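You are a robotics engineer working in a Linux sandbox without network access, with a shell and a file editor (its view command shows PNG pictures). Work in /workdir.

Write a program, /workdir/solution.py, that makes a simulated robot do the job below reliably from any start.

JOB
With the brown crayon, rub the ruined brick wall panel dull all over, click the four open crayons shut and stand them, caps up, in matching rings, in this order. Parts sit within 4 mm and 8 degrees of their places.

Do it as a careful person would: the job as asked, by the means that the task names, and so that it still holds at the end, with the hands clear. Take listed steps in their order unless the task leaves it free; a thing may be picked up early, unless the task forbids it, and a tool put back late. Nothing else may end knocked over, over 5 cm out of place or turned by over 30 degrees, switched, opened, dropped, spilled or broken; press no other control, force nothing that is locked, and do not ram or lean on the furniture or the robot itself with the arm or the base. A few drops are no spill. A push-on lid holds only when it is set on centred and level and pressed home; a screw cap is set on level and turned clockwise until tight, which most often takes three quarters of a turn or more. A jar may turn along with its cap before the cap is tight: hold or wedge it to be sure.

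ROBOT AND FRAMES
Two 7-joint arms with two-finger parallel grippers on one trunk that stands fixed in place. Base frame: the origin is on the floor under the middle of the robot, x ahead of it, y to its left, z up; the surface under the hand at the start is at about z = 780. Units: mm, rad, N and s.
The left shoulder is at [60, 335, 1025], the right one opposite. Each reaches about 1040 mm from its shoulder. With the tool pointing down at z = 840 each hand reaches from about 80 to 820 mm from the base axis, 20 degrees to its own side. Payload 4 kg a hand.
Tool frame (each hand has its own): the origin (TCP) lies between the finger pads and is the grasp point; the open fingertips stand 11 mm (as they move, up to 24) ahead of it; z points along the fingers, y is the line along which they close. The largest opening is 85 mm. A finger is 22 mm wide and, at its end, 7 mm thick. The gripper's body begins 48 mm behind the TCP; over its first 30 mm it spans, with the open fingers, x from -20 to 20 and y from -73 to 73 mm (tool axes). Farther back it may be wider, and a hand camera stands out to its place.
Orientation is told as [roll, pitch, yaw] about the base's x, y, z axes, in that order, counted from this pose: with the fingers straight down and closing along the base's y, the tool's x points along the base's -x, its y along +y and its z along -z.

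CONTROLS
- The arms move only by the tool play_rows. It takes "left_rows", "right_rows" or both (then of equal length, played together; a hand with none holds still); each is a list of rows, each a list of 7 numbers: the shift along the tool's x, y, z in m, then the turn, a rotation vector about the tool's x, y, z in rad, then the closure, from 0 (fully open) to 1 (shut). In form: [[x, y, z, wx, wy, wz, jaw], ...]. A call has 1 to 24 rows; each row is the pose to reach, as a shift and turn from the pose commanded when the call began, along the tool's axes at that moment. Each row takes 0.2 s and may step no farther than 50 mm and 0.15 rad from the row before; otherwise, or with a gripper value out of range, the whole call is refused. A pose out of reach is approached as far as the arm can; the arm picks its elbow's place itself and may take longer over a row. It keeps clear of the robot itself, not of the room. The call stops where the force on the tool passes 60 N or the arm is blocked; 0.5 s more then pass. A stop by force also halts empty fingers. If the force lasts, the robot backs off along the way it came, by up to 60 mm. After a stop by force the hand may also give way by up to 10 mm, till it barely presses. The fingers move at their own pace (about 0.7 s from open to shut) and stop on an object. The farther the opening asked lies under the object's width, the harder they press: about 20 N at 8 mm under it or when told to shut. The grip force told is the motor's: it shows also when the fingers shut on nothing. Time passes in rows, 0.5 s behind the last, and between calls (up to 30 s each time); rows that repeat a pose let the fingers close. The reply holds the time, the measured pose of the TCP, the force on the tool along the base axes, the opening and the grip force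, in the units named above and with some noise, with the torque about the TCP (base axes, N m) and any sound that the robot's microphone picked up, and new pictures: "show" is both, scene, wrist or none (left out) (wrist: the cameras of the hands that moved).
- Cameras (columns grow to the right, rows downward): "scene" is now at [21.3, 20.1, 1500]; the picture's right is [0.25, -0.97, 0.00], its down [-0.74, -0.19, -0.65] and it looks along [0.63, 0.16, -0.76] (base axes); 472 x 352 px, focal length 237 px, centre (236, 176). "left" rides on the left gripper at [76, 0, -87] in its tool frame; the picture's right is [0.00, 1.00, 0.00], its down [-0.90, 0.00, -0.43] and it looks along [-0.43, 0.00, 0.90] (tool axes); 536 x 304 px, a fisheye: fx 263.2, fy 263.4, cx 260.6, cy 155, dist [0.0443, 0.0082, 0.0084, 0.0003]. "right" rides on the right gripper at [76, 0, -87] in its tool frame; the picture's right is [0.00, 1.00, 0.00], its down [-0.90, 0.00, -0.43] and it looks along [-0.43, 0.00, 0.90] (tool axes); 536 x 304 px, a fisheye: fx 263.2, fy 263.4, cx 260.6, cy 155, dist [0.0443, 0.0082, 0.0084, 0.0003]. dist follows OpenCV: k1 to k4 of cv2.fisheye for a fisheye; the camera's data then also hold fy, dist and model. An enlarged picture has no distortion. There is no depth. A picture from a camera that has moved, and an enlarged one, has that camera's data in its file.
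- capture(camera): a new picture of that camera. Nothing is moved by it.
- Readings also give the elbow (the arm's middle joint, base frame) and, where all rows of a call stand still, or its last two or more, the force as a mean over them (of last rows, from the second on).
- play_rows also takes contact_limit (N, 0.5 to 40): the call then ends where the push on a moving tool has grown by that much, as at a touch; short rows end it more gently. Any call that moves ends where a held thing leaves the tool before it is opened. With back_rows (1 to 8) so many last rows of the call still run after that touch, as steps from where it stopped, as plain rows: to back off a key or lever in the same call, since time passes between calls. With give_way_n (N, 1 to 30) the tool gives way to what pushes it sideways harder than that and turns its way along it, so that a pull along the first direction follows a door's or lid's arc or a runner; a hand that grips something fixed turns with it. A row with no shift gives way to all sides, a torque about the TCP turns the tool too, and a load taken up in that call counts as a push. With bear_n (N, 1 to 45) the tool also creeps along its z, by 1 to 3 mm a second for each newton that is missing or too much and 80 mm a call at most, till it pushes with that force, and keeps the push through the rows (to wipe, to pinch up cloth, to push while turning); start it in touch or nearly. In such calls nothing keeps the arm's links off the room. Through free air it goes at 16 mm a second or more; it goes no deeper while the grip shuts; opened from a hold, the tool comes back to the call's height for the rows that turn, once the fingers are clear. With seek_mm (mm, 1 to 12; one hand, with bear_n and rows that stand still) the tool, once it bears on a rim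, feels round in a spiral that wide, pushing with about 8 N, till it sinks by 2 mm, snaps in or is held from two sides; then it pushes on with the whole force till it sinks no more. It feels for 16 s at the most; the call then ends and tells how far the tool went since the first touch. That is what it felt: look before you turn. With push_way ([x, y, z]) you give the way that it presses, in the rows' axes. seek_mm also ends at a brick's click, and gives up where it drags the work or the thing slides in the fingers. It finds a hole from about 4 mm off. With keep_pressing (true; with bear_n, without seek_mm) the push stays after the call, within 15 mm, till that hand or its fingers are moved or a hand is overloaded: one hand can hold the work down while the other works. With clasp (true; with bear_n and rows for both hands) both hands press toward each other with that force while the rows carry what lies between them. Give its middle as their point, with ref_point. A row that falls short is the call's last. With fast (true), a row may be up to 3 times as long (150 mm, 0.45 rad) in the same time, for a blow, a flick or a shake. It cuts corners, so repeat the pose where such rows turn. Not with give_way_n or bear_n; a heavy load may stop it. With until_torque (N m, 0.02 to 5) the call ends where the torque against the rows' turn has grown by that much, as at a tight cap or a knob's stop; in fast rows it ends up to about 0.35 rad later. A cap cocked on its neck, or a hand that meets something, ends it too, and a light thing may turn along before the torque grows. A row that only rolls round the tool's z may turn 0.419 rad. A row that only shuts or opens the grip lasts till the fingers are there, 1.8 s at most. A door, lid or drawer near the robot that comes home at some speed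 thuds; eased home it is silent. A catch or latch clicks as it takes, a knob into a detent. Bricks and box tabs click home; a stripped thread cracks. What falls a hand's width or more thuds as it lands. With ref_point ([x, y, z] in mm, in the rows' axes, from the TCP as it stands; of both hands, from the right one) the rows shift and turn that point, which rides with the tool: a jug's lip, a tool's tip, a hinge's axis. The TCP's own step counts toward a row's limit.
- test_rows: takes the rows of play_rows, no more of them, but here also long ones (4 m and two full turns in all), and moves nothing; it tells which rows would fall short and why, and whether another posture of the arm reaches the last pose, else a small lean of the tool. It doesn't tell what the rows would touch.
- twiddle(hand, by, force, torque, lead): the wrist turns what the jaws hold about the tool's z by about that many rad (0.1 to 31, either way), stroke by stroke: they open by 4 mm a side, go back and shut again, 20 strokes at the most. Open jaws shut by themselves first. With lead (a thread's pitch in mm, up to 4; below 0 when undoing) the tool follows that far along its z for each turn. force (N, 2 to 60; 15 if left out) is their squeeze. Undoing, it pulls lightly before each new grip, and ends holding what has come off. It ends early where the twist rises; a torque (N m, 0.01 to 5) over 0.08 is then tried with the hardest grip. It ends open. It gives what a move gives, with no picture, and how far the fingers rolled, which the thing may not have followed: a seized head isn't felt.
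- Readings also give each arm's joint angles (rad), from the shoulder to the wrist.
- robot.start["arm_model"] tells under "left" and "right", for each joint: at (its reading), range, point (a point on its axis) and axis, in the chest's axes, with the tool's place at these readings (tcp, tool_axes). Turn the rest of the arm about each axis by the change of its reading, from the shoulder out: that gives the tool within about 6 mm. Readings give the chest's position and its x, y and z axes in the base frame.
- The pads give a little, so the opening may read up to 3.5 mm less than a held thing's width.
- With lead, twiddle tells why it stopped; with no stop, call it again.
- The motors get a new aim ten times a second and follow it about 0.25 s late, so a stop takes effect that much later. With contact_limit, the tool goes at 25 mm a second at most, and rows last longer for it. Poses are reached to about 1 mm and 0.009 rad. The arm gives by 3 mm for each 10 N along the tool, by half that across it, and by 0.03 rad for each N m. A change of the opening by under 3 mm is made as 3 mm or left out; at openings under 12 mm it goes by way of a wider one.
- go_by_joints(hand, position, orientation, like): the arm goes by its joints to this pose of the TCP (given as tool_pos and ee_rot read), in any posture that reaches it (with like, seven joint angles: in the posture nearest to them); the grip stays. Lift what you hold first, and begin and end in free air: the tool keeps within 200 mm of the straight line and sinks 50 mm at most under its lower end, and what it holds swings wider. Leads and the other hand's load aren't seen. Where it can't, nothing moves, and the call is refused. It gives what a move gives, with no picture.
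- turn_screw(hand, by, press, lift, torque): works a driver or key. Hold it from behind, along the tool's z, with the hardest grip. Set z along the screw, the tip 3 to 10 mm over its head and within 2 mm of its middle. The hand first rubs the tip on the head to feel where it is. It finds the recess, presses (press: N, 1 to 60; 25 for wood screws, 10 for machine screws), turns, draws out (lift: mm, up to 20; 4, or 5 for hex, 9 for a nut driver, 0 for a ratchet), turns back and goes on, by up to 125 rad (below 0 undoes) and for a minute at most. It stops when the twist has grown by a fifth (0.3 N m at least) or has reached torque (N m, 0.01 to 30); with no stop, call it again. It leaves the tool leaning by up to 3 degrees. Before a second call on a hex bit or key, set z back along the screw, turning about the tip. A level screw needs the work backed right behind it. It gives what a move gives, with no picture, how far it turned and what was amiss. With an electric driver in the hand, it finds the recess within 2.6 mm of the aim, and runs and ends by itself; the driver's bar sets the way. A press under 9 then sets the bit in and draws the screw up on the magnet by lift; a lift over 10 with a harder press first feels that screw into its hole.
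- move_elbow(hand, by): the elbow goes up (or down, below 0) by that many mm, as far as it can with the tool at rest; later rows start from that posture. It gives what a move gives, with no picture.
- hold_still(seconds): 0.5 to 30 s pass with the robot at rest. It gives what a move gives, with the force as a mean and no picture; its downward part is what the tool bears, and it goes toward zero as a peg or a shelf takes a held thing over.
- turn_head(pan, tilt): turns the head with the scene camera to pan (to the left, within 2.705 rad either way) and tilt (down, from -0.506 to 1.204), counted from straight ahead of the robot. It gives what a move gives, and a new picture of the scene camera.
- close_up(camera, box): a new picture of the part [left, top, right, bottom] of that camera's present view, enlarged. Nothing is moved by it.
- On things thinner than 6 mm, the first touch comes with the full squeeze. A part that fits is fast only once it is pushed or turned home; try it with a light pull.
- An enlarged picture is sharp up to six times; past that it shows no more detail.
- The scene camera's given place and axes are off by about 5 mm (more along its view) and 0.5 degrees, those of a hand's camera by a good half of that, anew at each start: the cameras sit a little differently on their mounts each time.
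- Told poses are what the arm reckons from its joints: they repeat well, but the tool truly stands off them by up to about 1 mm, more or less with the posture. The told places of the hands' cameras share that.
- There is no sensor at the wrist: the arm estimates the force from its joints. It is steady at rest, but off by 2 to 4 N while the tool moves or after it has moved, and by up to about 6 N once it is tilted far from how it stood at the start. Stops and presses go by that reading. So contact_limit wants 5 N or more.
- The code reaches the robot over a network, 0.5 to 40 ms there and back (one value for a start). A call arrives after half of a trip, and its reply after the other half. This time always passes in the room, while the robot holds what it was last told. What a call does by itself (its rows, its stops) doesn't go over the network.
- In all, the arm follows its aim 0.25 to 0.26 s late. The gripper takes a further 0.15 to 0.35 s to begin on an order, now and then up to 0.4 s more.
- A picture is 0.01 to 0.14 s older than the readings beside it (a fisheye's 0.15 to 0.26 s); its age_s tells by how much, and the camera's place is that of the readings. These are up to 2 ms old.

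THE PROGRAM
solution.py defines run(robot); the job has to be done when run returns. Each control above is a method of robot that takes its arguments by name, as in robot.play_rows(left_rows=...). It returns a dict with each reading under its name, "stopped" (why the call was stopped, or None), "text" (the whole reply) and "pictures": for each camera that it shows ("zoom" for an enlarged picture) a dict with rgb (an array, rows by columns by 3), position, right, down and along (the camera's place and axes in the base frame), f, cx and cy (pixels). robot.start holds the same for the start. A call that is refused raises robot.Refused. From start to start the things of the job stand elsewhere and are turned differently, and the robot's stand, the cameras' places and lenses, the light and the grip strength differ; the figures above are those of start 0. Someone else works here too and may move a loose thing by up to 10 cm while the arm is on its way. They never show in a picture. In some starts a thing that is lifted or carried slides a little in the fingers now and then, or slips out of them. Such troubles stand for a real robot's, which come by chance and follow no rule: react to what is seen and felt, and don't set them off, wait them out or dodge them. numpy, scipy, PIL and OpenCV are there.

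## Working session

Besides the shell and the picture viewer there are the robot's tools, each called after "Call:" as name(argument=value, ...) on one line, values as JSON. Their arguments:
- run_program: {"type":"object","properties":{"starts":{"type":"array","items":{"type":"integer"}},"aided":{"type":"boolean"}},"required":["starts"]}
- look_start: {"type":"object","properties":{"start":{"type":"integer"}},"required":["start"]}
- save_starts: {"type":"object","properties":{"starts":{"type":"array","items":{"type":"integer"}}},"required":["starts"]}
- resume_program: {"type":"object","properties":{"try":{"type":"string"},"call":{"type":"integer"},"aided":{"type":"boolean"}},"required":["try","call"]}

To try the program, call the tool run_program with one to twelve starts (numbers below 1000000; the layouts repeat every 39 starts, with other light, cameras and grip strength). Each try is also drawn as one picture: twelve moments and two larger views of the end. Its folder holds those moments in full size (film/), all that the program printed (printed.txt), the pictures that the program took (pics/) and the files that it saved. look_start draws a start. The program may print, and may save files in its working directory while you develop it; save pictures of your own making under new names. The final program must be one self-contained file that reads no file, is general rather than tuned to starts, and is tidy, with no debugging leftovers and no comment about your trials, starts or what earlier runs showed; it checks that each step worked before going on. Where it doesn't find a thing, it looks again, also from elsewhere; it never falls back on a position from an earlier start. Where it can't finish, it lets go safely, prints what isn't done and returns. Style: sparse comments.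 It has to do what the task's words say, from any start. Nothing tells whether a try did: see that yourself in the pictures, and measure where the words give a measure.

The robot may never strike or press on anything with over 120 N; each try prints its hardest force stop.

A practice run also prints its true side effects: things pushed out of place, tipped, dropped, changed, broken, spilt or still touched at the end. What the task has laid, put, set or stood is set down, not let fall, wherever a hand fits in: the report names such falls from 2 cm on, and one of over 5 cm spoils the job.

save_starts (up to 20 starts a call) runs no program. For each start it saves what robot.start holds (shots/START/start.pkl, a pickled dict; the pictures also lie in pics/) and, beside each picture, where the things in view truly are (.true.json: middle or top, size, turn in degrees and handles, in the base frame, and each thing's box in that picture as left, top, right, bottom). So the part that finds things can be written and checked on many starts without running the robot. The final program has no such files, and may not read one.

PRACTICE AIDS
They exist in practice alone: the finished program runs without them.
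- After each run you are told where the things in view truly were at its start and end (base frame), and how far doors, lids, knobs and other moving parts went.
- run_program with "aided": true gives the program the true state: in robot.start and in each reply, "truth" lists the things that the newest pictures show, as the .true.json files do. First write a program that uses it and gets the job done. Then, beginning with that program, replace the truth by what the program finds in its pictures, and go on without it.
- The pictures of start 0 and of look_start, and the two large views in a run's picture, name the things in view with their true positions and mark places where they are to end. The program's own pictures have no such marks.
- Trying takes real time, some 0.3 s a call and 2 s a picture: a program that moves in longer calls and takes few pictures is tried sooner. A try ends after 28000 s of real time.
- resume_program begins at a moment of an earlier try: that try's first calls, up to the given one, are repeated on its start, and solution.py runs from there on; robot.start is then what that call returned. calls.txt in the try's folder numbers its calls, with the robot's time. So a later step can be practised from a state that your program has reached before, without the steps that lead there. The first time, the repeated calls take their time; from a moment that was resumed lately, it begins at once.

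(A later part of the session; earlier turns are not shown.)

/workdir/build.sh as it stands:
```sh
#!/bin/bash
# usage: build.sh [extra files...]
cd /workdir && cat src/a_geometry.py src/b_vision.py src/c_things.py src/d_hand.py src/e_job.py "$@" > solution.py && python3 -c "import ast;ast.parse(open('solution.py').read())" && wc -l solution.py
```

Call:
run_program(starts=[6,5,2,0], aided=true)

```text
start 6: the program ran to its end; ended at 296 s after 184 calls; force stops 0; side effects: none; picture: runs/050_start6/film.png
truly, at the start (base frame, mm): brown crayon middle [579.0, -104.0, 794.0], turned -128.0 degrees; ruined brick wall panel middle [714.0, -45.0, 790.0], turned -104.0 degrees; crayon stand middle [710.0, 195.0, 810.0], turned -90.0 degrees; red crayon middle [605.0, 165.0, 794.0], turned 0.0 degrees; green crayon middle [550.0, 165.0, 794.0], turned 0.0 degrees; yellow crayon middle [825.0, -170.0, 794.0], turned 0.0 degrees; red crayon cap middle [680.0, 90.0, 794.0], turned 90.0 degrees; brown crayon cap middle [680.0, -190.0, 806.0], turned -90.0 degrees; green crayon cap middle [565.0, 40.0, 794.0], turned 90.0 degrees; yellow crayon cap middle [750.0, -160.0, 794.0], turned 90.0 degrees; green crayon stick middle [550.0, 126.0, 794.0], slid to 14.0 (shut 0.0, open 28.0); green crayon twist knob middle [550.0, 217.0, 794.0], turned to 630.0 degrees (shut 0.0, open 1260.0); red crayon stick middle [605.0, 126.0, 794.0], slid to 14.0 (shut 0.0, open 28.0); red crayon twist knob middle [605.0, 217.0, 794.0], turned to 630.0 degrees (shut 0.0, open 1260.0); brown crayon twist knob middle [547.0, -144.0, 794.0], turned to 1260.0 degrees (shut 0.0, open 1260.0); glazed brick panel middle [575.0, 330.0, 782.0], turned -85.0 degrees
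truly, at the end (base frame, mm): brown crayon middle [579.0, -104.0, 794.0], turned -128.0 degrees; ruined brick wall panel middle [714.0, -45.0, 790.0], turned -104.0 degrees; crayon stand middle [710.0, 195.0, 810.0], turned -90.0 degrees; red crayon middle [605.0, 165.0, 794.0], turned 0.0 degrees; green crayon middle [550.0, 165.0, 794.0], turned 0.0 degrees; yellow crayon middle [369.0, 51.0, 787.0], turned -90.0 degrees; red crayon cap middle [369.0, -80.0, 787.0], turned 1.0 degrees; brown crayon cap middle [363.0, -132.0, 787.0], turned -92.0 degrees; green crayon cap middle [565.0, 40.0, 794.0], turned 90.0 degrees; yellow crayon cap middle [369.0, -180.0, 787.0], turned -1.0 degrees; yellow crayon twist knob middle [421.0, 51.0, 787.0], turned to 630.0 degrees (shut 0.0, open 1260.0); yellow crayon stick middle [330.0, 51.0, 787.0], slid to 14.0 (shut 0.0, open 28.0); brown crayon twist knob middle [547.0, -144.0, 794.0], turned to 1260.0 degrees (shut 0.0, open 1260.0); brown crayon stick middle [613.0, -62.0, 794.0], slid to 28.0 (shut 0.0, open 28.0); glazed brick panel middle [575.0, 330.0, 782.0], turned -85.0 degrees; green crayon twist knob middle [550.0, 217.0, 794.0], turned to 630.0 degrees (shut 0.0, open 1260.0)
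truly, parts that move: green crayon stick slides from 0 (shut) to 28 (open) mm: 14 at the start, 14 to 14 on the way, 14 at the end; green crayon twist knob turns from 0 (shut) to 1260 (open) degrees: 630 at the start, 630 to 630 on the way, 630 at the end; red crayon stick slides from 0 (shut) to 28 (open) mm: 14 at the start, 14 to 14 on the way, 14 at the end; red crayon twist knob turns from 0 (shut) to 1260 (open) degrees: 630 at the start, 630 to 630 on the way, 630 at the end; brown crayon twist knob turns from 0 (shut) to 1260 (open) degrees: 1260 at the start, 1260 to 1260 on the way, 1260 at the end; heat tool switch slides from 0 (shut) to 14 (open) mm: 0 at the start, 0 to 0 on the way, 0 at the end; brown crayon stick slides from 0 (shut) to 28 (open) mm: 28 at the start, 28 to 28 on the way, 28 at the end; yellow crayon twist knob turns from 0 (shut) to 1260 (open) degrees: 630 at the start, 630 to 630 on the way, 630 at the end

start 5: the program ran to its end; ended at 326 s after 191 calls; force stops 0; side effects: none; picture: runs/050_start5/film.png
truly, at the start (base frame, mm): brown crayon middle [579.0, -154.0, 794.0], turned -128.0 degrees; ruined brick wall panel middle [713.0, -95.0, 790.0], turned -104.0 degrees; crayon stand middle [710.0, 145.0, 810.0], turned -90.0 degrees; red crayon middle [605.0, 115.0, 794.0], turned 0.0 degrees; green crayon middle [550.0, 115.0, 794.0], turned 0.0 degrees; yellow crayon middle [825.0, -220.0, 794.0], turned 0.0 degrees; red crayon cap middle [680.0, 40.0, 794.0], turned 90.0 degrees; brown crayon cap middle [680.0, -240.0, 806.0], turned -90.0 degrees; green crayon cap middle [565.0, -10.0, 794.0], turned 90.0 degrees; yellow crayon cap middle [750.0, -210.0, 794.0], turned 90.0 degrees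; brown crayon twist knob middle [547.0, -194.0, 794.0], turned to 1260.0 degrees (shut 0.0, open 1260.0); wet paste panel middle [570.0, -375.0, 782.0], turned -96.0 degrees; green crayon stick middle [550.0, 76.0, 794.0], slid to 14.0 (shut 0.0, open 28.0); brown crayon stick middle [613.0, -112.0, 794.0], slid to 28.0 (shut 0.0, open 28.0); green crayon twist knob middle [550.0, 167.0, 794.0], turned to 630.0 degrees (shut 0.0, open 1260.0); red crayon stick middle [605.0, 76.0, 794.0], slid to 14.0 (shut 0.0, open 28.0)
truly, at the end (base frame, mm): brown crayon middle [579.0, -154.0, 794.0], turned -128.0 degrees; ruined brick wall panel middle [713.0, -95.0, 790.0], turned -104.0 degrees; crayon stand middle [710.0, 145.0, 810.0], turned -90.0 degrees; red crayon middle [605.0, 115.0, 794.0], turned 0.0 degrees; green crayon middle [550.0, 115.0, 794.0], turned 0.0 degrees; yellow crayon middle [371.0, 53.0, 787.0], turned -90.0 degrees; red crayon cap middle [369.0, -80.0, 787.0], turned 0.0 degrees; brown crayon cap middle [366.0, -132.0, 787.0], turned -91.0 degrees; green crayon cap middle [565.0, -10.0, 794.0], turned 90.0 degrees; yellow crayon cap middle [369.0, -178.0, 788.0], turned 90.0 degrees; yellow crayon stick middle [332.0, 52.0, 787.0], slid to 14.0 (shut 0.0, open 28.0); yellow crayon twist knob middle [424.0, 53.0, 787.0], turned to 630.0 degrees (shut 0.0, open 1260.0); brown crayon twist knob middle [547.0, -194.0, 794.0], turned to 1260.0 degrees (shut 0.0, open 1260.0); green crayon stick middle [550.0, 76.0, 794.0], slid to 14.0 (shut 0.0, open 28.0); brown crayon stick middle [613.0, -112.0, 794.0], slid to 28.0 (shut 0.0, open 28.0); glazed brick panel middle [575.0, 280.0, 782.0], turned -85.0 degrees
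truly, parts that move: brown crayon twist knob turns from 0 (shut) to 1260 (open) degrees: 1260 at the start, 1260 to 1260 on the way, 1260 at the end; green crayon stick slides from 0 (shut) to 28 (open) mm: 14 at the start, 14 to 14 on the way, 14 at the end; brown crayon stick slides from 0 (shut) to 28 (open) mm: 28 at the start, 28 to 28 on the way, 28 at the end; green crayon twist knob turns from 0 (shut) to 1260 (open) degrees: 630 at the start, 630 to 630 on the way, 630 at the end; red crayon stick slides from 0 (shut) to 28 (open) mm: 14 at the start, 14 to 14 on the way, 14 at the end; red crayon twist knob turns from 0 (shut) to 1260 (open) degrees: 630 at the start, 630 to 630 on the way, 630 at the end; yellow crayon twist knob turns from 0 (shut) to 1260 (open) degrees: 630 at the start, 630 to 630 on the way, 630 at the end; yellow crayon stick slides from 0 (shut) to 28 (open) mm: 14 at the start, 14 to 14 on the way, 14 at the end

start 2: the program ran to its end; ended at 319 s after 188 calls; force stops 0; side effects: none; picture: runs/050_start2/film.png
truly, at the start (base frame, mm): brown crayon middle [579.0, -204.0, 794.0], turned -128.0 degrees; ruined brick wall panel middle [713.0, -145.0, 790.0], turned -104.0 degrees; crayon stand middle [710.0, 95.0, 810.0], turned -90.0 degrees; red crayon middle [605.0, 65.0, 794.0], turned 0.0 degrees; green crayon middle [550.0, 65.0, 794.0], turned 0.0 degrees; yellow crayon middle [825.0, -270.0, 794.0], turned 0.0 degrees; red crayon cap middle [680.0, -10.0, 794.0], turned 90.0 degrees; brown crayon cap middle [680.0, -290.0, 806.0], turned -90.0 degrees; green crayon cap middle [565.0, -60.0, 794.0], turned 90.0 degrees; yellow crayon cap middle [750.0, -260.0, 794.0], turned 90.0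 degrees; green crayon twist knob middle [550.0, 117.0, 794.0], turned to 630.0 degrees (shut 0.0, open 1260.0); brown crayon twist knob middle [547.0, -244.0, 794.0], turned to 1260.0 degrees (shut 0.0, open 1260.0); green crayon stick middle [550.0, 26.0, 794.0], slid to 14.0 (shut 0.0, open 28.0); red crayon twist knob middle [605.0, 117.0, 794.0], turned to 630.0 degrees (shut 0.0, open 1260.0); red crayon stick middle [605.0, 26.0, 794.0], slid to 14.0 (shut 0.0, open 28.0); wet paste panel middle [570.0, -425.0, 782.0], turned -96.0 degrees
truly, at the end (base frame, mm): brown crayon middle [579.0, -204.0, 794.0], turned -128.0 degrees; ruined brick wall panel middle [713.0, -145.0, 790.0], turned -104.0 degrees; crayon stand middle [710.0, 95.0, 810.0], turned -90.0 degrees; red crayon middle [605.0, 65.0, 794.0], turned 0.0 degrees; green crayon middle [550.0, 65.0, 794.0], turned 0.0 degrees; yellow crayon middle [372.0, 53.0, 787.0], turned -90.0 degrees; red crayon cap middle [368.0, -79.0, 787.0], turned 0.0 degrees; brown crayon cap middle [364.0, -126.0, 787.0], turned -90.0 degrees; green crayon cap middle [565.0, -60.0, 794.0], turned 90.0 degrees; yellow crayon cap middle [369.0, -180.0, 787.0], turned 0.0 degrees; yellow crayon stick middle [332.0, 53.0, 787.0], slid to 14.0 (shut 0.0, open 28.0); yellow crayon twist knob middle [424.0, 54.0, 787.0], turned to 630.0 degrees (shut 0.0, open 1260.0); green crayon stick middle [550.0, 26.0, 794.0], slid to 14.0 (shut 0.0, open 28.0); brown crayon twist knob middle [547.0, -244.0, 794.0], turned to 1260.0 degrees (shut 0.0, open 1260.0); blank grey board middle [565.0, 380.0, 781.0], turned -93.0 degrees; brown crayon stick middle [613.0, -162.0, 794.0], slid to 28.0 (shut 0.0, open 28.0)
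truly, parts that move: green crayon twist knob turns from 0 (shut) to 1260 (open) degrees: 630 at the start, 630 to 630 on the way, 630 at the end; brown crayon twist knob turns from 0 (shut) to 1260 (open) degrees: 1260 at the start, 1260 to 1260 on the way, 1260 at the end; green crayon stick slides from 0 (shut) to 28 (open) mm: 14 at the start, 14 to 14 on the way, 14 at the end; red crayon twist knob turns from 0 (shut) to 1260 (open) degrees: 630 at the start, 630 to 630 on the way, 630 at the end; red crayon stick slides from 0 (shut) to 28 (open) mm: 14 at the start, 14 to 14 on the way, 14 at the end; brown crayon stick slides from 0 (shut) to 28 (open) mm: 28 at the start, 28 to 28 on the way, 28 at the end; white crayon twist knob turns from 0 (shut) to 1260 (open) degrees: 630 at the start, 630 to 630 on the way, 630 at the end; yellow crayon stick slides from 0 (shut) to 28 (open) mm: 14 at the start, 14 to 14 on the way, 14 at the end

start 0: the program ran to its end; ended at 298 s after 183 calls; force stops 0; side effects: none; picture: runs/050_start0/film.png
truly, at the start (base frame, mm): brown crayon middle [530.0, -4.0, 794.0], turned -128.0 degrees; ruined brick wall panel middle [664.0, 55.0, 790.0], turned -104.0 degrees; crayon stand middle [660.0, 295.0, 810.0], turned -90.0 degrees; red crayon middle [555.0, 265.0, 794.0], turned 0.0 degrees; green crayon middle [500.0, 265.0, 794.0], turned 0.0 degrees; yellow crayon middle [775.0, -70.0, 794.0], turned 0.0 degrees; red crayon cap middle [630.0, 190.0, 794.0], turned 90.0 degrees; brown crayon cap middle [630.0, -90.0, 806.0], turned -90.0 degrees; green crayon cap middle [515.0, 140.0, 794.0], turned 90.0 degrees; yellow crayon cap middle [700.0, -60.0, 794.0], turned 90.0 degrees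; brown crayon twist knob middle [497.0, -44.0, 794.0], turned to 1260.0 degrees (shut 0.0, open 1260.0); wet paste panel middle [520.0, -225.0, 782.0], turned -96.0 degrees; green crayon stick middle [500.0, 226.0, 794.0], slid to 14.0 (shut 0.0, open 28.0); green crayon twist knob middle [500.0, 317.0, 794.0], turned to 630.0 degrees (shut 0.0, open 1260.0); red crayon stick middle [555.0, 226.0, 794.0], slid to 14.0 (shut 0.0, open 28.0); red crayon twist knob middle [555.0, 317.0, 794.0], turned to 630.0 degrees (shut 0.0, open 1260.0)
truly, at the end (base frame, mm): brown crayon middle [530.0, -4.0, 794.0], turned -128.0 degrees; ruined brick wall panel middle [664.0, 55.0, 790.0], turned -104.0 degrees; crayon stand middle [660.0, 295.0, 810.0], turned -90.0 degrees; red crayon middle [555.0, 265.0, 794.0], turned 0.0 degrees; green crayon middle [500.0, 265.0, 794.0], turned 0.0 degrees; yellow crayon middle [371.0, 50.0, 787.0], turned -90.0 degrees; red crayon cap middle [369.0, -80.0, 787.0], turned 0.0 degrees; brown crayon cap middle [360.0, -129.0, 788.0], turned -90.0 degrees; green crayon cap middle [515.0, 140.0, 794.0], turned 90.0 degrees; yellow crayon cap middle [369.0, -180.0, 787.0], turned 0.0 degrees; brown crayon twist knob middle [497.0, -44.0, 794.0], turned to 1260.0 degrees (shut 0.0, open 1260.0); yellow crayon stick middle [332.0, 50.0, 787.0], slid to 14.0 (shut 0.0, open 28.0); yellow crayon twist knob middle [423.0, 50.0, 787.0], turned to 630.0 degrees (shut 0.0, open 1260.0); green crayon twist knob middle [500.0, 317.0, 794.0], turned to 630.0 degrees (shut 0.0, open 1260.0); wet paste panel middle [520.0, -225.0, 782.0], turned -96.0 degrees; green crayon stick middle [500.0, 226.0, 794.0], slid to 14.0 (shut 0.0, open 28.0)
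truly, parts that move: brown crayon twist knob turns from 0 (shut) to 1260 (open) degrees: 1260 at the start, 1260 to 1260 on the way, 1260 at the end; green crayon stick slides from 0 (shut) to 28 (open) mm: 14 at the start, 14 to 14 on the way, 14 at the end; green crayon twist knob turns from 0 (shut) to 1260 (open) degrees: 630 at the start, 630 to 630 on the way, 630 at the end; red crayon stick slides from 0 (shut) to 28 (open) mm: 14 at the start, 14 to 14 on the way, 14 at the end; red crayon twist knob turns from 0 (shut) to 1260 (open) degrees: 630 at the start, 630 to 630 on the way, 630 at the end; heat tool switch slides from 0 (shut) to 14 (open) mm: 0 at the start, 0 to 0 on the way, 0 at the end; brown crayon stick slides from 0 (shut) to 28 (open) mm: 28 at the start, 28 to 28 on the way, 28 at the end; yellow crayon stick slides from 0 (shut) to 28 (open) mm: 14 at the start, 14 to 14 on the way, 14 at the end
```

```bash
cd /workdir; for s in 6 5 2 0; do echo == $s; grep -h "took\|Trouble\|SHORT\|tight\|STOP" runs/050_start$s/dev.txt | cut -c1-175; done; ./build.sh; cp solution.py bak/solution_1635.py; cp -r src bak/src_1635; diff bak/solution_1450.py solution.py
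```

```text
== 6
[60 114s] took right yellow crayon roll 0.24 gap 14.8 24.9 [ 0.4 -0.  21.7] [-10.   0.   0.] q [ 0.2  1.2 -0.1  0.5  0.2  1.2  1.3]
[83 148s] took right brown cap roll 0.0 gap 14.8 25.2 [ 5.4  0.  20.2] [ 6.4 -0.   7.7] q [0.6 0.9 0.1 1.3 0.7 1.  1.2]
[108 181s] took right yellow cap roll 0.0 gap 14.4 24.6 [-0.2 -0.  18. ] [-10.  -0.   0.] q [ 0.2  1.2 -0.1  0.4  0.1  1.5  1.3]
[130 215s] took right yellow cap roll 0.0 gap 14.4 24.8 [ 8.2  0.  17.2] [10.  0. -0.] q [ 0.   0.5 -0.5  2.1  0.5  0.6  2.3]
[153 249s] took left red cap roll 0.0 gap 14.4 24.9 [ 0.1 -0.  17.6] [10. -0. -0.] q [ 0.3  1.  -0.1  0.8  0.1  1.3  1.2]
[175 285s] took right red cap roll 0.0 gap 14.4 24.3 [ 7.8  0.  17.5] [10.  -0.   0.1] q [ 0.2  0.6 -0.6  1.9  0.5  0.7  2. ]
== 5
[67 144s] took right yellow crayon roll 0.24 gap 14.8 22.8 [ 0.1 -0.  21.2] [-10.   0.   0.] q [0.2 1.2 0.  0.6 0.  1.2 1.4]
[89 177s] took right brown cap roll 0.0 gap 14.8 22.9 [ 5.3  0.  20.5] [6.4 0.  7.7] q [0.6 0.9 0.3 1.3 0.6 1.  1.3]
[114 209s] took right yellow cap roll 0.0 gap 14.4 22.3 [-0.5 -0.  17.3] [-10.  -0.   0.] q [ 0.2  1.2  0.   0.5 -0.   1.4  1.4]
[136 244s] took right yellow cap roll 0.0 gap 14.8 22.7 [ 8.   0.  17.1] [10. -0. -0.] q [ 0.2  0.5 -0.4  2.1  0.3  0.6  2.4]
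[160 278s] took left red cap roll 0.0 gap 14.4 22.5 [-0.6 -0.  17.8] [10. -0. -0.] q [ 0.5  1.1  0.3  0.7 -0.2  1.4  1.2]
[182 315s] took right red cap roll 0.0 gap 14.8 23.0 [ 7.4 -0.  17.2] [10.  0.  0.] q [ 0.3  0.6 -0.4  1.9  0.4  0.7  2.1]
== 2
[64 144s] took right yellow crayon roll 0.17 gap 14.9 32.6 [-0.1 -0.  22.5] [-10.  -0.  -0.] q [ 0.1  1.3 -0.   0.3  0.   1.4  1.5]
[86 177s] took right brown cap roll 0.0 gap 14.9 33.0 [ 5.4 -0.  20.3] [ 6.4 -0.   7.6] q [0.5 0.9 0.2 1.3 0.6 1.  1.2]
[110 209s] took right yellow cap roll 0.0 gap 14.9 32.6 [ 0.6 -0.  19.7] [-10.   0.   0.] q [ 0.1  1.1 -0.   0.6  0.   1.4  1.5]
[133 244s] took right yellow cap roll 0.0 gap 14.3 32.9 [ 7.7 -0.  17.9] [10.   0.  -0.1] q [ 0.2  0.5 -0.4  2.1  0.3  0.6  2.4]
[156 273s] took right red cap roll 0.0 gap 14.3 32.6 [ 0.1 -0.  19.4] [-10.  -0.   0.] q [ 0.5  1.2 -0.   0.5  0.   1.4  1.1]
[179 308s] took right red cap roll 0.0 gap 14.9 33.0 [ 8.2  0.  18.2] [10.  0.  0.] q [ 0.3  0.6 -0.5  1.9  0.4  0.7  2.1]
== 0
[56 116s] took right yellow crayon roll 0.17 gap 14.8 20.1 [ 0.2 -0.  20.8] [-10.   0.  -0.] q [ 0.3  1.2 -0.2  0.4  0.2  1.3  1.1]
[83 154s] took right brown cap roll 0.0 gap 14.5 20.1 [ 5.4  0.  19.9] [6.4 0.  7.6] q [ 0.7  0.9 -0.1  1.3  0.9  1.1  1.1]
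[107 185s] took right yellow cap roll 0.0 gap 14.5 19.4 [ 0.7 -0.  17.8] [-10.  -0.  -0.] q [ 0.3  1.2 -0.2  0.6  0.2  1.4  1.1]
[129 219s] took right yellow cap roll 0.0 gap 14.5 20.0 [ 7.7  0.  17. ] [10. -0. -0.] q [-0.   0.5 -0.6  2.1  0.5  0.6  2.2]
[152 252s] took left red cap roll 0.0 gap 14.5 19.6 [ 0.5  0.  17.6] [10.  0.  0.] q [ 0.2  0.9 -0.2  1.3  0.1  1.   1.3]
[174 287s] took right red cap roll 0.0 gap 14.5 19.8 [ 7.5  0.  17. ] [10. -0.  0.] q [ 0.2  0.6 -0.7  1.9  0.6  0.7  1.9]
1618 solution.py
1181c1181
<             return [self.over(hand, rod, grip), (p, R), (p - 6 * UP, R)]
---
>             return [self.over(hand, rod, grip), (p + 90 * UP, R), (p, R), (p - 6 * UP, R)]
```

Call:
run_program(starts=[351006,390014,429023,468013,507022,546010,585000,624009,663024,702036,741016,780017])

```text
start 351006: the program ran to its end; ended at 1575 s after 790 calls; force stops 0; side effects: none; picture: runs/051_start351006/film.png
truly, at the start (base frame, mm): brown crayon middle [579.0, -104.0, 794.0], turned -128.0 degrees; ruined brick wall panel middle [714.0, -45.0, 790.0], turned -104.0 degrees; crayon stand middle [710.0, 195.0, 810.0], turned -90.0 degrees; red crayon middle [605.0, 165.0, 794.0], turned 0.0 degrees; green crayon middle [550.0, 165.0, 794.0], turned 0.0 degrees; yellow crayon middle [825.0, -170.0, 794.0], turned 0.0 degrees; red crayon cap middle [680.0, 90.0, 794.0], turned 90.0 degrees; brown crayon cap middle [680.0, -190.0, 806.0], turned -90.0 degrees; green crayon cap middle [565.0, 40.0, 794.0], turned 90.0 degrees; yellow crayon cap middle [750.0, -160.0, 794.0], turned 90.0 degrees; green crayon stick middle [550.0, 126.0, 794.0], slid to 14.0 (shut 0.0, open 28.0); green crayon twist knob middle [550.0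, 217.0, 794.0], turned to 630.0 degrees (shut 0.0, open 1260.0); red crayon stick middle [605.0, 126.0, 794.0], slid to 14.0 (shut 0.0, open 28.0); red crayon twist knob middle [605.0, 217.0, 794.0], turned to 630.0 degrees (shut 0.0, open 1260.0); brown crayon twist knob middle [547.0, -144.0, 794.0], turned to 1260.0 degrees (shut 0.0, open 1260.0); glazed brick panel middle [575.0, 330.0, 782.0], turned -85.0 degrees
truly, at the end (base frame, mm): brown crayon middle [685.0, 170.0, 856.0], turned 7.0 degrees; ruined brick wall panel middle [714.0, -46.0, 790.0], turned -104.0 degrees; crayon stand middle [711.0, 195.0, 810.0], turned -90.0 degrees; red crayon middle [685.0, 220.0, 856.0], turned 96.0 degrees; green crayon middle [735.0, 220.0, 856.0], turned 96.0 degrees; yellow crayon middle [736.0, 170.0, 856.0], turned 62.0 degrees; red crayon cap middle [685.0, 220.0, 911.0], turned -104.0 degrees; brown crayon cap middle [685.0, 170.0, 911.0], turned 49.0 degrees; green crayon cap middle [735.0, 220.0, 911.0], turned -105.0 degrees; yellow crayon cap middle [736.0, 170.0, 911.0], turned -109.0 degrees; wet paste panel middle [570.0, -325.0, 782.0], turned -96.0 degrees; glazed brick panel middle [575.0, 330.0, 782.0], turned -85.0 degrees; heat tool middle [649.0, -524.0, 807.0], turned -102.0 degrees; red crayon stick middle [685.0, 220.0, 895.0], slid to 14.0 (shut 0.0, open 28.0); blank grey board middle [565.0, 480.0, 781.0], turned -93.0 degrees; brown crayon stick middle [685.0, 170.0, 909.0], slid to 27.8 (shut 0.0, open 28.0)
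truly, parts that move: green crayon stick slides from 0 (shut) to 28 (open) mm: 14 at the start, 14 to 14 on the way, 14 at the end; green crayon twist knob turns from 0 (shut) to 1260 (open) degrees: 630 at the start, 630 to 630 on the way, 630 at the end; red crayon stick slides from 0 (shut) to 28 (open) mm: 14 at the start, 14 to 14 on the way, 14 at the end; red crayon twist knob turns from 0 (shut) to 1260 (open) degrees: 630 at the start, 630 to 630 on the way, 630 at the end; brown crayon twist knob turns from 0 (shut) to 1260 (open) degrees: 1260 at the start, 1252.2 to 1260 on the way, 1252.2 at the end; heat tool switch slides from 0 (shut) to 14 (open) mm: 0 at the start, 0 to 0 on the way, 0 at the end; brown crayon stick slides from 0 (shut) to 28 (open) mm: 28 at the start, 27.8 to 28 on the way, 27.8 at the end; yellow crayon twist knob turns from 0 (shut) to 1260 (open) degrees: 630 at the start, 630 to 630 on the way, 630 at the end
Done.

start 390014: the program ran to its end; ended at 1598 s after 832 calls; force stops 0; side effects: none; picture: runs/051_start390014/film.png
truly, at the start (base frame, mm): brown crayon middle [580.0, -103.0, 794.0], turned -128.0 degrees; ruined brick wall panel middle [714.0, -45.0, 790.0], turned -104.0 degrees; crayon stand middle [710.0, 195.0, 810.0], turned -90.0 degrees; red crayon middle [605.0, 165.0, 794.0], turned 0.0 degrees; green crayon middle [550.0, 165.0, 794.0], turned 0.0 degrees; yellow crayon middle [825.0, -170.0, 794.0], turned 0.0 degrees; red crayon cap middle [680.0, 90.0, 794.0], turned 90.0 degrees; brown crayon cap middle [680.0, -190.0, 806.0], turned -90.0 degrees; green crayon cap middle [565.0, 40.0, 794.0], turned 90.0 degrees; yellow crayon cap middle [750.0, -160.0,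 794.0], turned 90.0 degrees; green crayon stick middle [550.0, 126.0, 794.0], slid to 14.0 (shut 0.0, open 28.0); green crayon twist knob middle [550.0, 217.0, 794.0], turned to 630.0 degrees (shut 0.0, open 1260.0); red crayon stick middle [605.0, 126.0, 794.0], slid to 14.0 (shut 0.0, open 28.0); red crayon twist knob middle [605.0, 217.0, 794.0], turned to 630.0 degrees (shut 0.0, open 1260.0); brown crayon twist knob middle [547.0, -144.0, 794.0], turned to 1260.0 degrees (shut 0.0, open 1260.0); wet paste panel middle [570.0, -325.0, 782.0], turned -96.0 degrees
truly, at the end (base frame, mm): brown crayon middle [684.0, 170.0, 856.0], turned 7.0 degrees; ruined brick wall panel middle [713.0, -46.0, 790.0], turned -104.0 degrees; crayon stand middle [710.0, 196.0, 810.0], turned -90.0 degrees; red crayon middle [684.0, 221.0, 856.0], turned 94.0 degrees; green crayon middle [734.0, 221.0, 856.0], turned 96.0 degrees; yellow crayon middle [734.0, 171.0, 856.0], turned 92.0 degrees; red crayon cap middle [684.0, 221.0, 911.0], turned -105.0 degrees; brown crayon cap middle [684.0, 170.0, 911.0], turned 39.0 degrees; green crayon cap middle [734.0, 221.0, 911.0], turned -106.0 degrees; yellow crayon cap middle [735.0, 171.0, 911.0], turned -107.0 degrees; wet paste panel middle [570.0, -325.0, 782.0], turned -96.0 degrees; glazed brick panel middle [575.0, 330.0, 782.0], turned -85.0 degrees; heat tool middle [649.0, -524.0, 807.0], turned -102.0 degrees; red crayon stick middle [684.0, 221.0, 895.0], slid to 14.0 (shut 0.0, open 28.0); blank grey board middle [565.0, 480.0, 781.0], turned -93.0 degrees; brown crayon stick middle [684.0, 170.0, 909.0], slid to 27.6 (shut 0.0, open 28.0)
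truly, parts that move: green crayon stick slides from 0 (shut) to 28 (open) mm: 14 at the start, 14 to 14 on the way, 14 at the end; green crayon twist knob turns from 0 (shut) to 1260 (open) degrees: 630 at the start, 630 to 630 on the way, 630 at the end; red crayon stick slides from 0 (shut) to 28 (open) mm: 14 at the start, 14 to 14 on the way, 14 at the end; red crayon twist knob turns from 0 (shut) to 1260 (open) degrees: 630 at the start, 630 to 630 on the way, 630 at the end; brown crayon twist knob turns from 0 (shut) to 1260 (open) degrees: 1260 at the start, 1243.6 to 1260 on the way, 1243.6 at the end; brown crayon stick slides from 0 (shut) to 28 (open) mm: 28 at the start, 27.6 to 28 on the way, 27.6 at the end; yellow crayon twist knob turns from 0 (shut) to 1260 (open) degrees: 630 at the start, 630 to 630 on the way, 630 at the end; yellow crayon stick slides from 0 (shut) to 28 (open) mm: 14 at the start, 14 to 14 on the way, 14 at the end
Done.

start 429023: the program ran to its end; ended at 1580 s after 807 calls; force stops 0; side effects: none; picture: runs/051_start429023/film.png
truly, at the start (base frame, mm): brown crayon middle [579.0, -104.0, 794.0], turned -128.0 degrees; ruined brick wall panel middle [714.0, -45.0, 790.0], turned -104.0 degrees; crayon stand middle [710.0, 195.0, 810.0], turned -90.0 degrees; red crayon middle [605.0, 165.0, 794.0], turned 0.0 degrees; green crayon middle [550.0, 165.0, 794.0], turned 0.0 degrees; yellow crayon middle [825.0, -170.0, 794.0], turned 0.0 degrees; red crayon cap middle [680.0, 90.0, 794.0], turned 90.0 degrees; brown crayon cap middle [680.0, -190.0, 806.0], turned -90.0 degrees; green crayon cap middle [565.0, 40.0, 794.0], turned 90.0 degrees; yellow crayon cap middle [750.0, -160.0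, 794.0], turned 90.0 degrees; green crayon stick middle [550.0, 126.0, 794.0], slid to 14.0 (shut 0.0, open 28.0); green crayon twist knob middle [550.0, 217.0, 794.0], turned to 630.0 degrees (shut 0.0, open 1260.0); red crayon stick middle [605.0, 126.0, 794.0], slid to 14.0 (shut 0.0, open 28.0); brown crayon twist knob middle [547.0, -144.0, 794.0], turned to 1260.0 degrees (shut 0.0, open 1260.0); wet paste panel middle [570.0, -325.0, 782.0], turned -96.0 degrees; red crayon twist knob middle [605.0, 217.0, 794.0], turned to 630.0 degrees (shut 0.0, open 1260.0)
truly, at the end (base frame, mm): brown crayon middle [686.0, 171.0, 856.0], turned 10.0 degrees; ruined brick wall panel middle [713.0, -45.0, 790.0], turned -104.0 degrees; crayon stand middle [711.0, 195.0, 810.0], turned -90.0 degrees; red crayon middle [686.0, 221.0, 856.0], turned 69.0 degrees; green crayon middle [736.0, 220.0, 856.0], turned 93.0 degrees; yellow crayon middle [735.0, 171.0, 856.0], turned 90.0 degrees; red crayon cap middle [686.0, 221.0, 911.0], turned -132.0 degrees; brown crayon cap middle [686.0, 171.0, 911.0], turned 50.0 degrees; green crayon cap middle [736.0, 220.0, 911.0], turned -107.0 degrees; yellow crayon cap middle [735.0, 171.0, 911.0], turned -106.0 degrees; wet paste panel middle [570.0, -325.0, 782.0], turned -96.0 degrees; glazed brick panel middle [575.0, 330.0, 782.0], turned -85.0 degrees; heat tool middle [649.0, -524.0, 807.0], turned -102.0 degrees; red crayon stick middle [686.0, 221.0, 895.0], slid to 14.0 (shut 0.0, open 28.0); blank grey board middle [565.0, 480.0, 781.0], turned -93.0 degrees; brown crayon stick middle [686.0, 171.0, 909.0], slid to 27.7 (shut 0.0, open 28.0)
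truly, parts that move: green crayon stick slides from 0 (shut) to 28 (open) mm: 14 at the start, 14 to 14 on the way, 14 at the end; green crayon twist knob turns from 0 (shut) to 1260 (open) degrees: 630 at the start, 630 to 630 on the way, 630 at the end; red crayon stick slides from 0 (shut) to 28 (open) mm: 14 at the start, 14 to 14 on the way, 14 at the end; brown crayon twist knob turns from 0 (shut) to 1260 (open) degrees: 1260 at the start, 1246.6 to 1260 on the way, 1246.6 at the end; red crayon twist knob turns from 0 (shut) to 1260 (open) degrees: 630 at the start, 630 to 630 on the way, 630 at the end; heat tool switch slides from 0 (shut) to 14 (open) mm: 0 at the start, 0 to 0 on the way, 0 at the end; brown crayon stick slides from 0 (shut) to 28 (open) mm: 28 at the start, 27.7 to 28 on the way, 27.7 at the end; yellow crayon twist knob turns from 0 (shut) to 1260 (open) degrees: 630 at the start, 629.9 to 630 on the way, 629.9 at the end
Done.

start 468013: the program ran to its end; ended at 1588 s after 801 calls; force stops 0; side effects: none; picture: runs/051_start468013/film.png
truly, at the start (base frame, mm): brown crayon middle [579.0, -154.0, 794.0], turned -128.0 degrees; ruined brick wall panel middle [713.0, -95.0, 790.0], turned -104.0 degrees; crayon stand middle [710.0, 145.0, 810.0], turned -90.0 degrees; red crayon middle [605.0, 115.0, 794.0], turned 0.0 degrees; green crayon middle [550.0, 115.0, 794.0], turned 0.0 degrees; yellow crayon middle [825.0, -220.0, 794.0], turned 0.0 degrees; red crayon cap middle [680.0, 40.0, 794.0], turned 90.0 degrees; brown crayon cap middle [680.0, -240.0, 806.0], turned -90.0 degrees; green crayon cap middle [565.0, -10.0, 794.0], turned 90.0 degrees; yellow crayon cap middle [750.0, -210.0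, 794.0], turned 90.0 degrees; wet paste panel middle [570.0, -375.0, 782.0], turned -96.0 degrees; brown crayon twist knob middle [547.0, -194.0, 794.0], turned to 1260.0 degrees (shut 0.0, open 1260.0); green crayon stick middle [550.0, 76.0, 794.0], slid to 14.0 (shut 0.0, open 28.0); green crayon twist knob middle [550.0, 167.0, 794.0], turned to 630.0 degrees (shut 0.0, open 1260.0); heat tool switch middle [645.0, -591.0, 840.0], slid to 0.0 (shut 0.0, open 14.0); red crayon stick middle [605.0, 76.0, 794.0], slid to 14.0 (shut 0.0, open 28.0)
truly, at the end (base frame, mm): brown crayon middle [684.0, 121.0, 856.0], turned 7.0 degrees; ruined brick wall panel middle [714.0, -95.0, 790.0], turned -104.0 degrees; crayon stand middle [710.0, 146.0, 810.0], turned -91.0 degrees; red crayon middle [686.0, 171.0, 856.0], turned 94.0 degrees; green crayon middle [735.0, 170.0, 856.0], turned 94.0 degrees; yellow crayon middle [735.0, 120.0, 856.0], turned 93.0 degrees; red crayon cap middle [686.0, 171.0, 911.0], turned -105.0 degrees; brown crayon cap middle [684.0, 121.0, 911.0], turned 49.0 degrees; green crayon cap middle [735.0, 170.0, 911.0], turned -106.0 degrees; yellow crayon cap middle [735.0, 120.0, 911.0], turned -106.0 degrees; wet paste panel middle [570.0, -375.0, 782.0], turned -96.0 degrees; glazed brick panel middle [575.0, 280.0, 782.0], turned -85.0 degrees; blank grey board middle [565.0, 430.0, 781.0], turned -93.0 degrees; blank grey board middle [655.0, 435.0, 781.0], turned -86.0 degrees; backing board middle [670.0, 295.0, 781.0], turned -94.0 degrees; red crayon stick middle [686.0, 171.0, 895.0], slid to 14.0 (shut 0.0, open 28.0)
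truly, parts that move: brown crayon twist knob turns from 0 (shut) to 1260 (open) degrees: 1260 at the start, 1244.6 to 1260 on the way, 1244.6 at the end; green crayon stick slides from 0 (shut) to 28 (open) mm: 14 at the start, 14 to 14 on the way, 14 at the end; green crayon twist knob turns from 0 (shut) to 1260 (open) degrees: 630 at the start, 630 to 630 on the way, 630 at the end; heat tool switch slides from 0 (shut) to 14 (open) mm: 0 at the start, 0 to 0 on the way, 0 at the end; red crayon stick slides from 0 (shut) to 28 (open) mm: 14 at the start, 14 to 14 on the way, 14 at the end; brown crayon stick slides from 0 (shut) to 28 (open) mm: 28 at the start, 27.6 to 28 on the way, 27.7 at the end; red crayon twist knob turns from 0 (shut) to 1260 (open) degrees: 630 at the start, 630 to 630 on the way, 630 at the end; yellow crayon twist knob turns from 0 (shut) to 1260 (open) degrees: 630 at the start, 630 to 630 on the way, 630 at the end
Done.

start 507022: the program ran to its end; ended at 1645 s after 847 calls; force stops 0; side effects: none; picture: runs/051_start507022/film.png
truly, at the start (base frame, mm): brown crayon middle [579.0, -154.0, 794.0], turned -128.0 degrees; ruined brick wall panel middle [713.0, -95.0, 790.0], turned -104.0 degrees; crayon stand middle [710.0, 145.0, 810.0], turned -90.0 degrees; red crayon middle [605.0, 115.0, 794.0], turned 0.0 degrees; green crayon middle [550.0, 115.0, 794.0], turned 0.0 degrees; yellow crayon middle [825.0, -220.0, 794.0], turned 0.0 degrees; red crayon cap middle [680.0, 40.0, 794.0], turned 90.0 degrees; brown crayon cap middle [680.0, -240.0, 806.0], turned -90.0 degrees; green crayon cap middle [565.0, -10.0, 794.0], turned 90.0 degrees; yellow crayon cap middle [750.0, -210.0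, 794.0], turned 90.0 degrees; green crayon twist knob middle [550.0, 167.0, 794.0], turned to 630.0 degrees (shut 0.0, open 1260.0); green crayon stick middle [550.0, 76.0, 794.0], slid to 14.0 (shut 0.0, open 28.0); red crayon twist knob middle [605.0, 167.0, 794.0], turned to 630.0 degrees (shut 0.0, open 1260.0); brown crayon twist knob middle [547.0, -194.0, 794.0], turned to 1260.0 degrees (shut 0.0, open 1260.0); red crayon stick middle [605.0, 76.0, 794.0], slid to 14.0 (shut 0.0, open 28.0); glazed brick panel middle [575.0, 280.0, 782.0], turned -85.0 degrees
truly, at the end (base frame, mm): brown crayon middle [686.0, 121.0, 856.0], turned 11.0 degrees; ruined brick wall panel middle [715.0, -94.0, 790.0], turned -104.0 degrees; crayon stand middle [711.0, 146.0, 810.0], turned -91.0 degrees; red crayon middle [686.0, 171.0, 856.0], turned 94.0 degrees; green crayon middle [736.0, 170.0, 856.0], turned 94.0 degrees; yellow crayon middle [736.0, 120.0, 856.0], turned 65.0 degrees; red crayon cap middle [686.0, 171.0, 911.0], turned -106.0 degrees; brown crayon cap middle [686.0, 121.0, 911.0], turned 48.0 degrees; green crayon cap middle [736.0, 170.0, 911.0], turned -105.0 degrees; yellow crayon cap middle [736.0, 120.0, 911.0], turned -109.0 degrees; wet paste panel middle [570.0, -375.0, 782.0], turned -96.0 degrees; glazed brick panel middle [575.0, 280.0, 782.0], turned -85.0 degrees; blank grey board middle [565.0, 430.0, 781.0], turned -93.0 degrees; blank grey board middle [655.0, 435.0, 781.0], turned -86.0 degrees; backing board middle [670.0, 295.0, 781.0], turned -94.0 degrees; red crayon stick middle [686.0, 171.0, 895.0], slid to 14.0 (shut 0.0, open 28.0)
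truly, parts that move: green crayon twist knob turns from 0 (shut) to 1260 (open) degrees: 630 at the start, 630 to 630 on the way, 630 at the end; green crayon stick slides from 0 (shut) to 28 (open) mm: 14 at the start, 14 to 14 on the way, 14 at the end; red crayon twist knob turns from 0 (shut) to 1260 (open) degrees: 630 at the start, 630 to 630 on the way, 630 at the end; brown crayon twist knob turns from 0 (shut) to 1260 (open) degrees: 1260 at the start, 1107 to 1260 on the way, 1107 at the end; red crayon stick slides from 0 (shut) to 28 (open) mm: 14 at the start, 14 to 14 on the way, 14 at the end; brown crayon stick slides from 0 (shut) to 28 (open) mm: 28 at the start, 24.6 to 28 on the way, 24.6 at the end; yellow crayon twist knob turns from 0 (shut) to 1260 (open) degrees: 630 at the start, 630 to 630 on the way, 630 at the end; yellow crayon stick slides from 0 (shut) to 28 (open) mm: 14 at the start, 14 to 14 on the way, 14 at the end
Done.

start 546010: the program ran to its end; ended at 1634 s after 834 calls; force stops 0; side effects: none; picture: runs/051_start546010/film.png
truly, at the start (base frame, mm): brown crayon middle [579.0, -204.0, 794.0], turned -128.0 degrees; ruined brick wall panel middle [713.0, -145.0, 790.0], turned -104.0 degrees; crayon stand middle [710.0, 95.0, 810.0], turned -90.0 degrees; red crayon middle [605.0, 65.0, 794.0], turned 0.0 degrees; green crayon middle [550.0, 65.0, 794.0], turned 0.0 degrees; yellow crayon middle [825.0, -270.0, 794.0], turned 0.0 degrees; red crayon cap middle [680.0, -10.0, 794.0], turned 90.0 degrees; brown crayon cap middle [680.0, -290.0, 806.0], turned -90.0 degrees; green crayon cap middle [565.0, -60.0, 794.0], turned 90.0 degrees; yellow crayon cap middle [750.0, -260.0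, 794.0], turned 90.0 degrees; green crayon twist knob middle [550.0, 117.0, 794.0], turned to 630.0 degrees (shut 0.0, open 1260.0); green crayon stick middle [550.0, 26.0, 794.0], slid to 14.0 (shut 0.0, open 28.0); brown crayon twist knob middle [547.0, -244.0, 794.0], turned to 1260.0 degrees (shut 0.0, open 1260.0); red crayon twist knob middle [605.0, 117.0, 794.0], turned to 630.0 degrees (shut 0.0, open 1260.0); wet paste panel middle [570.0, -425.0, 782.0], turned -96.0 degrees; red crayon stick middle [605.0, 26.0, 794.0], slid to 14.0 (shut 0.0, open 28.0)
truly, at the end (base frame, mm): brown crayon middle [685.0, 71.0, 856.0], turned 6.0 degrees; ruined brick wall panel middle [713.0, -145.0, 790.0], turned -104.0 degrees; crayon stand middle [710.0, 95.0, 810.0], turned -90.0 degrees; red crayon middle [686.0, 120.0, 856.0], turned 96.0 degrees; green crayon middle [736.0, 120.0, 856.0], turned 95.0 degrees; yellow crayon middle [736.0, 71.0, 856.0], turned 99.0 degrees; red crayon cap middle [686.0, 120.0, 911.0], turned -104.0 degrees; brown crayon cap middle [685.0, 71.0, 911.0], turned 50.0 degrees; green crayon cap middle [736.0, 120.0, 911.0], turned -107.0 degrees; yellow crayon cap middle [736.0, 71.0, 911.0], turned -88.0 degrees; wet paste panel middle [570.0, -425.0, 782.0], turned -96.0 degrees; blank grey board middle [565.0, 380.0, 781.0], turned -93.0 degrees; glazed brick panel middle [575.0, 230.0, 782.0], turned -85.0 degrees; paste spreader middle [575.0, 500.0, 784.0], turned -12.0 degrees; blank grey board middle [655.0, 385.0, 781.0], turned -86.0 degrees; red crayon stick middle [686.0, 120.0, 895.0], slid to 14.0 (shut 0.0, open 28.0)
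truly, parts that move: green crayon twist knob turns from 0 (shut) to 1260 (open) degrees: 630 at the start, 630 to 630 on the way, 630 at the end; green crayon stick slides from 0 (shut) to 28 (open) mm: 14 at the start, 14 to 14 on the way, 14 at the end; brown crayon twist knob turns from 0 (shut) to 1260 (open) degrees: 1260 at the start, 1233.6 to 1260 on the way, 1233.6 at the end; red crayon twist knob turns from 0 (shut) to 1260 (open) degrees: 630 at the start, 630 to 630 on the way, 630 at the end; red crayon stick slides from 0 (shut) to 28 (open) mm: 14 at the start, 14 to 14 on the way, 14 at the end; brown crayon stick slides from 0 (shut) to 28 (open) mm: 28 at the start, 27.4 to 28 on the way, 27.4 at the end; white crayon twist knob turns from 0 (shut) to 1260 (open) degrees: 630 at the start, 630 to 630 on the way, 630 at the end; yellow crayon twist knob turns from 0 (shut) to 1260 (open) degrees: 630 at the start, 629.8 to 630 on the way, 629.8 at the end
Done.

start 585000: the program ran to its end; ended at 1596 s after 815 calls; force stops 0; side effects: none; picture: runs/051_start585000/film.png
truly, at the start (base frame, mm): brown crayon middle [530.0, -4.0, 794.0], turned -128.0 degrees; ruined brick wall panel middle [664.0, 55.0, 790.0], turned -104.0 degrees; crayon stand middle [660.0, 295.0, 810.0], turned -90.0 degrees; red crayon middle [555.0, 265.0, 794.0], turned 0.0 degrees; green crayon middle [500.0, 265.0, 794.0], turned 0.0 degrees; yellow crayon middle [775.0, -70.0, 794.0], turned 0.0 degrees; red crayon cap middle [630.0, 190.0, 794.0], turned 90.0 degrees; brown crayon cap middle [630.0, -90.0, 806.0], turned -90.0 degrees; green crayon cap middle [515.0, 140.0, 794.0], turned 90.0 degrees; yellow crayon cap middle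 [700.0, -60.0, 794.0], turned 90.0 degrees; brown crayon twist knob middle [497.0, -44.0, 794.0], turned to 1260.0 degrees (shut 0.0, open 1260.0); green crayon stick middle [500.0, 226.0, 794.0], slid to 14.0 (shut 0.0, open 28.0); red crayon stick middle [555.0, 226.0, 794.0], slid to 14.0 (shut 0.0, open 28.0); wet paste panel middle [520.0, -225.0, 782.0], turned -96.0 degrees; green crayon twist knob middle [500.0, 317.0, 794.0], turned to 630.0 degrees (shut 0.0, open 1260.0); red crayon twist knob middle [555.0, 317.0, 794.0], turned to 630.0 degrees (shut 0.0, open 1260.0)
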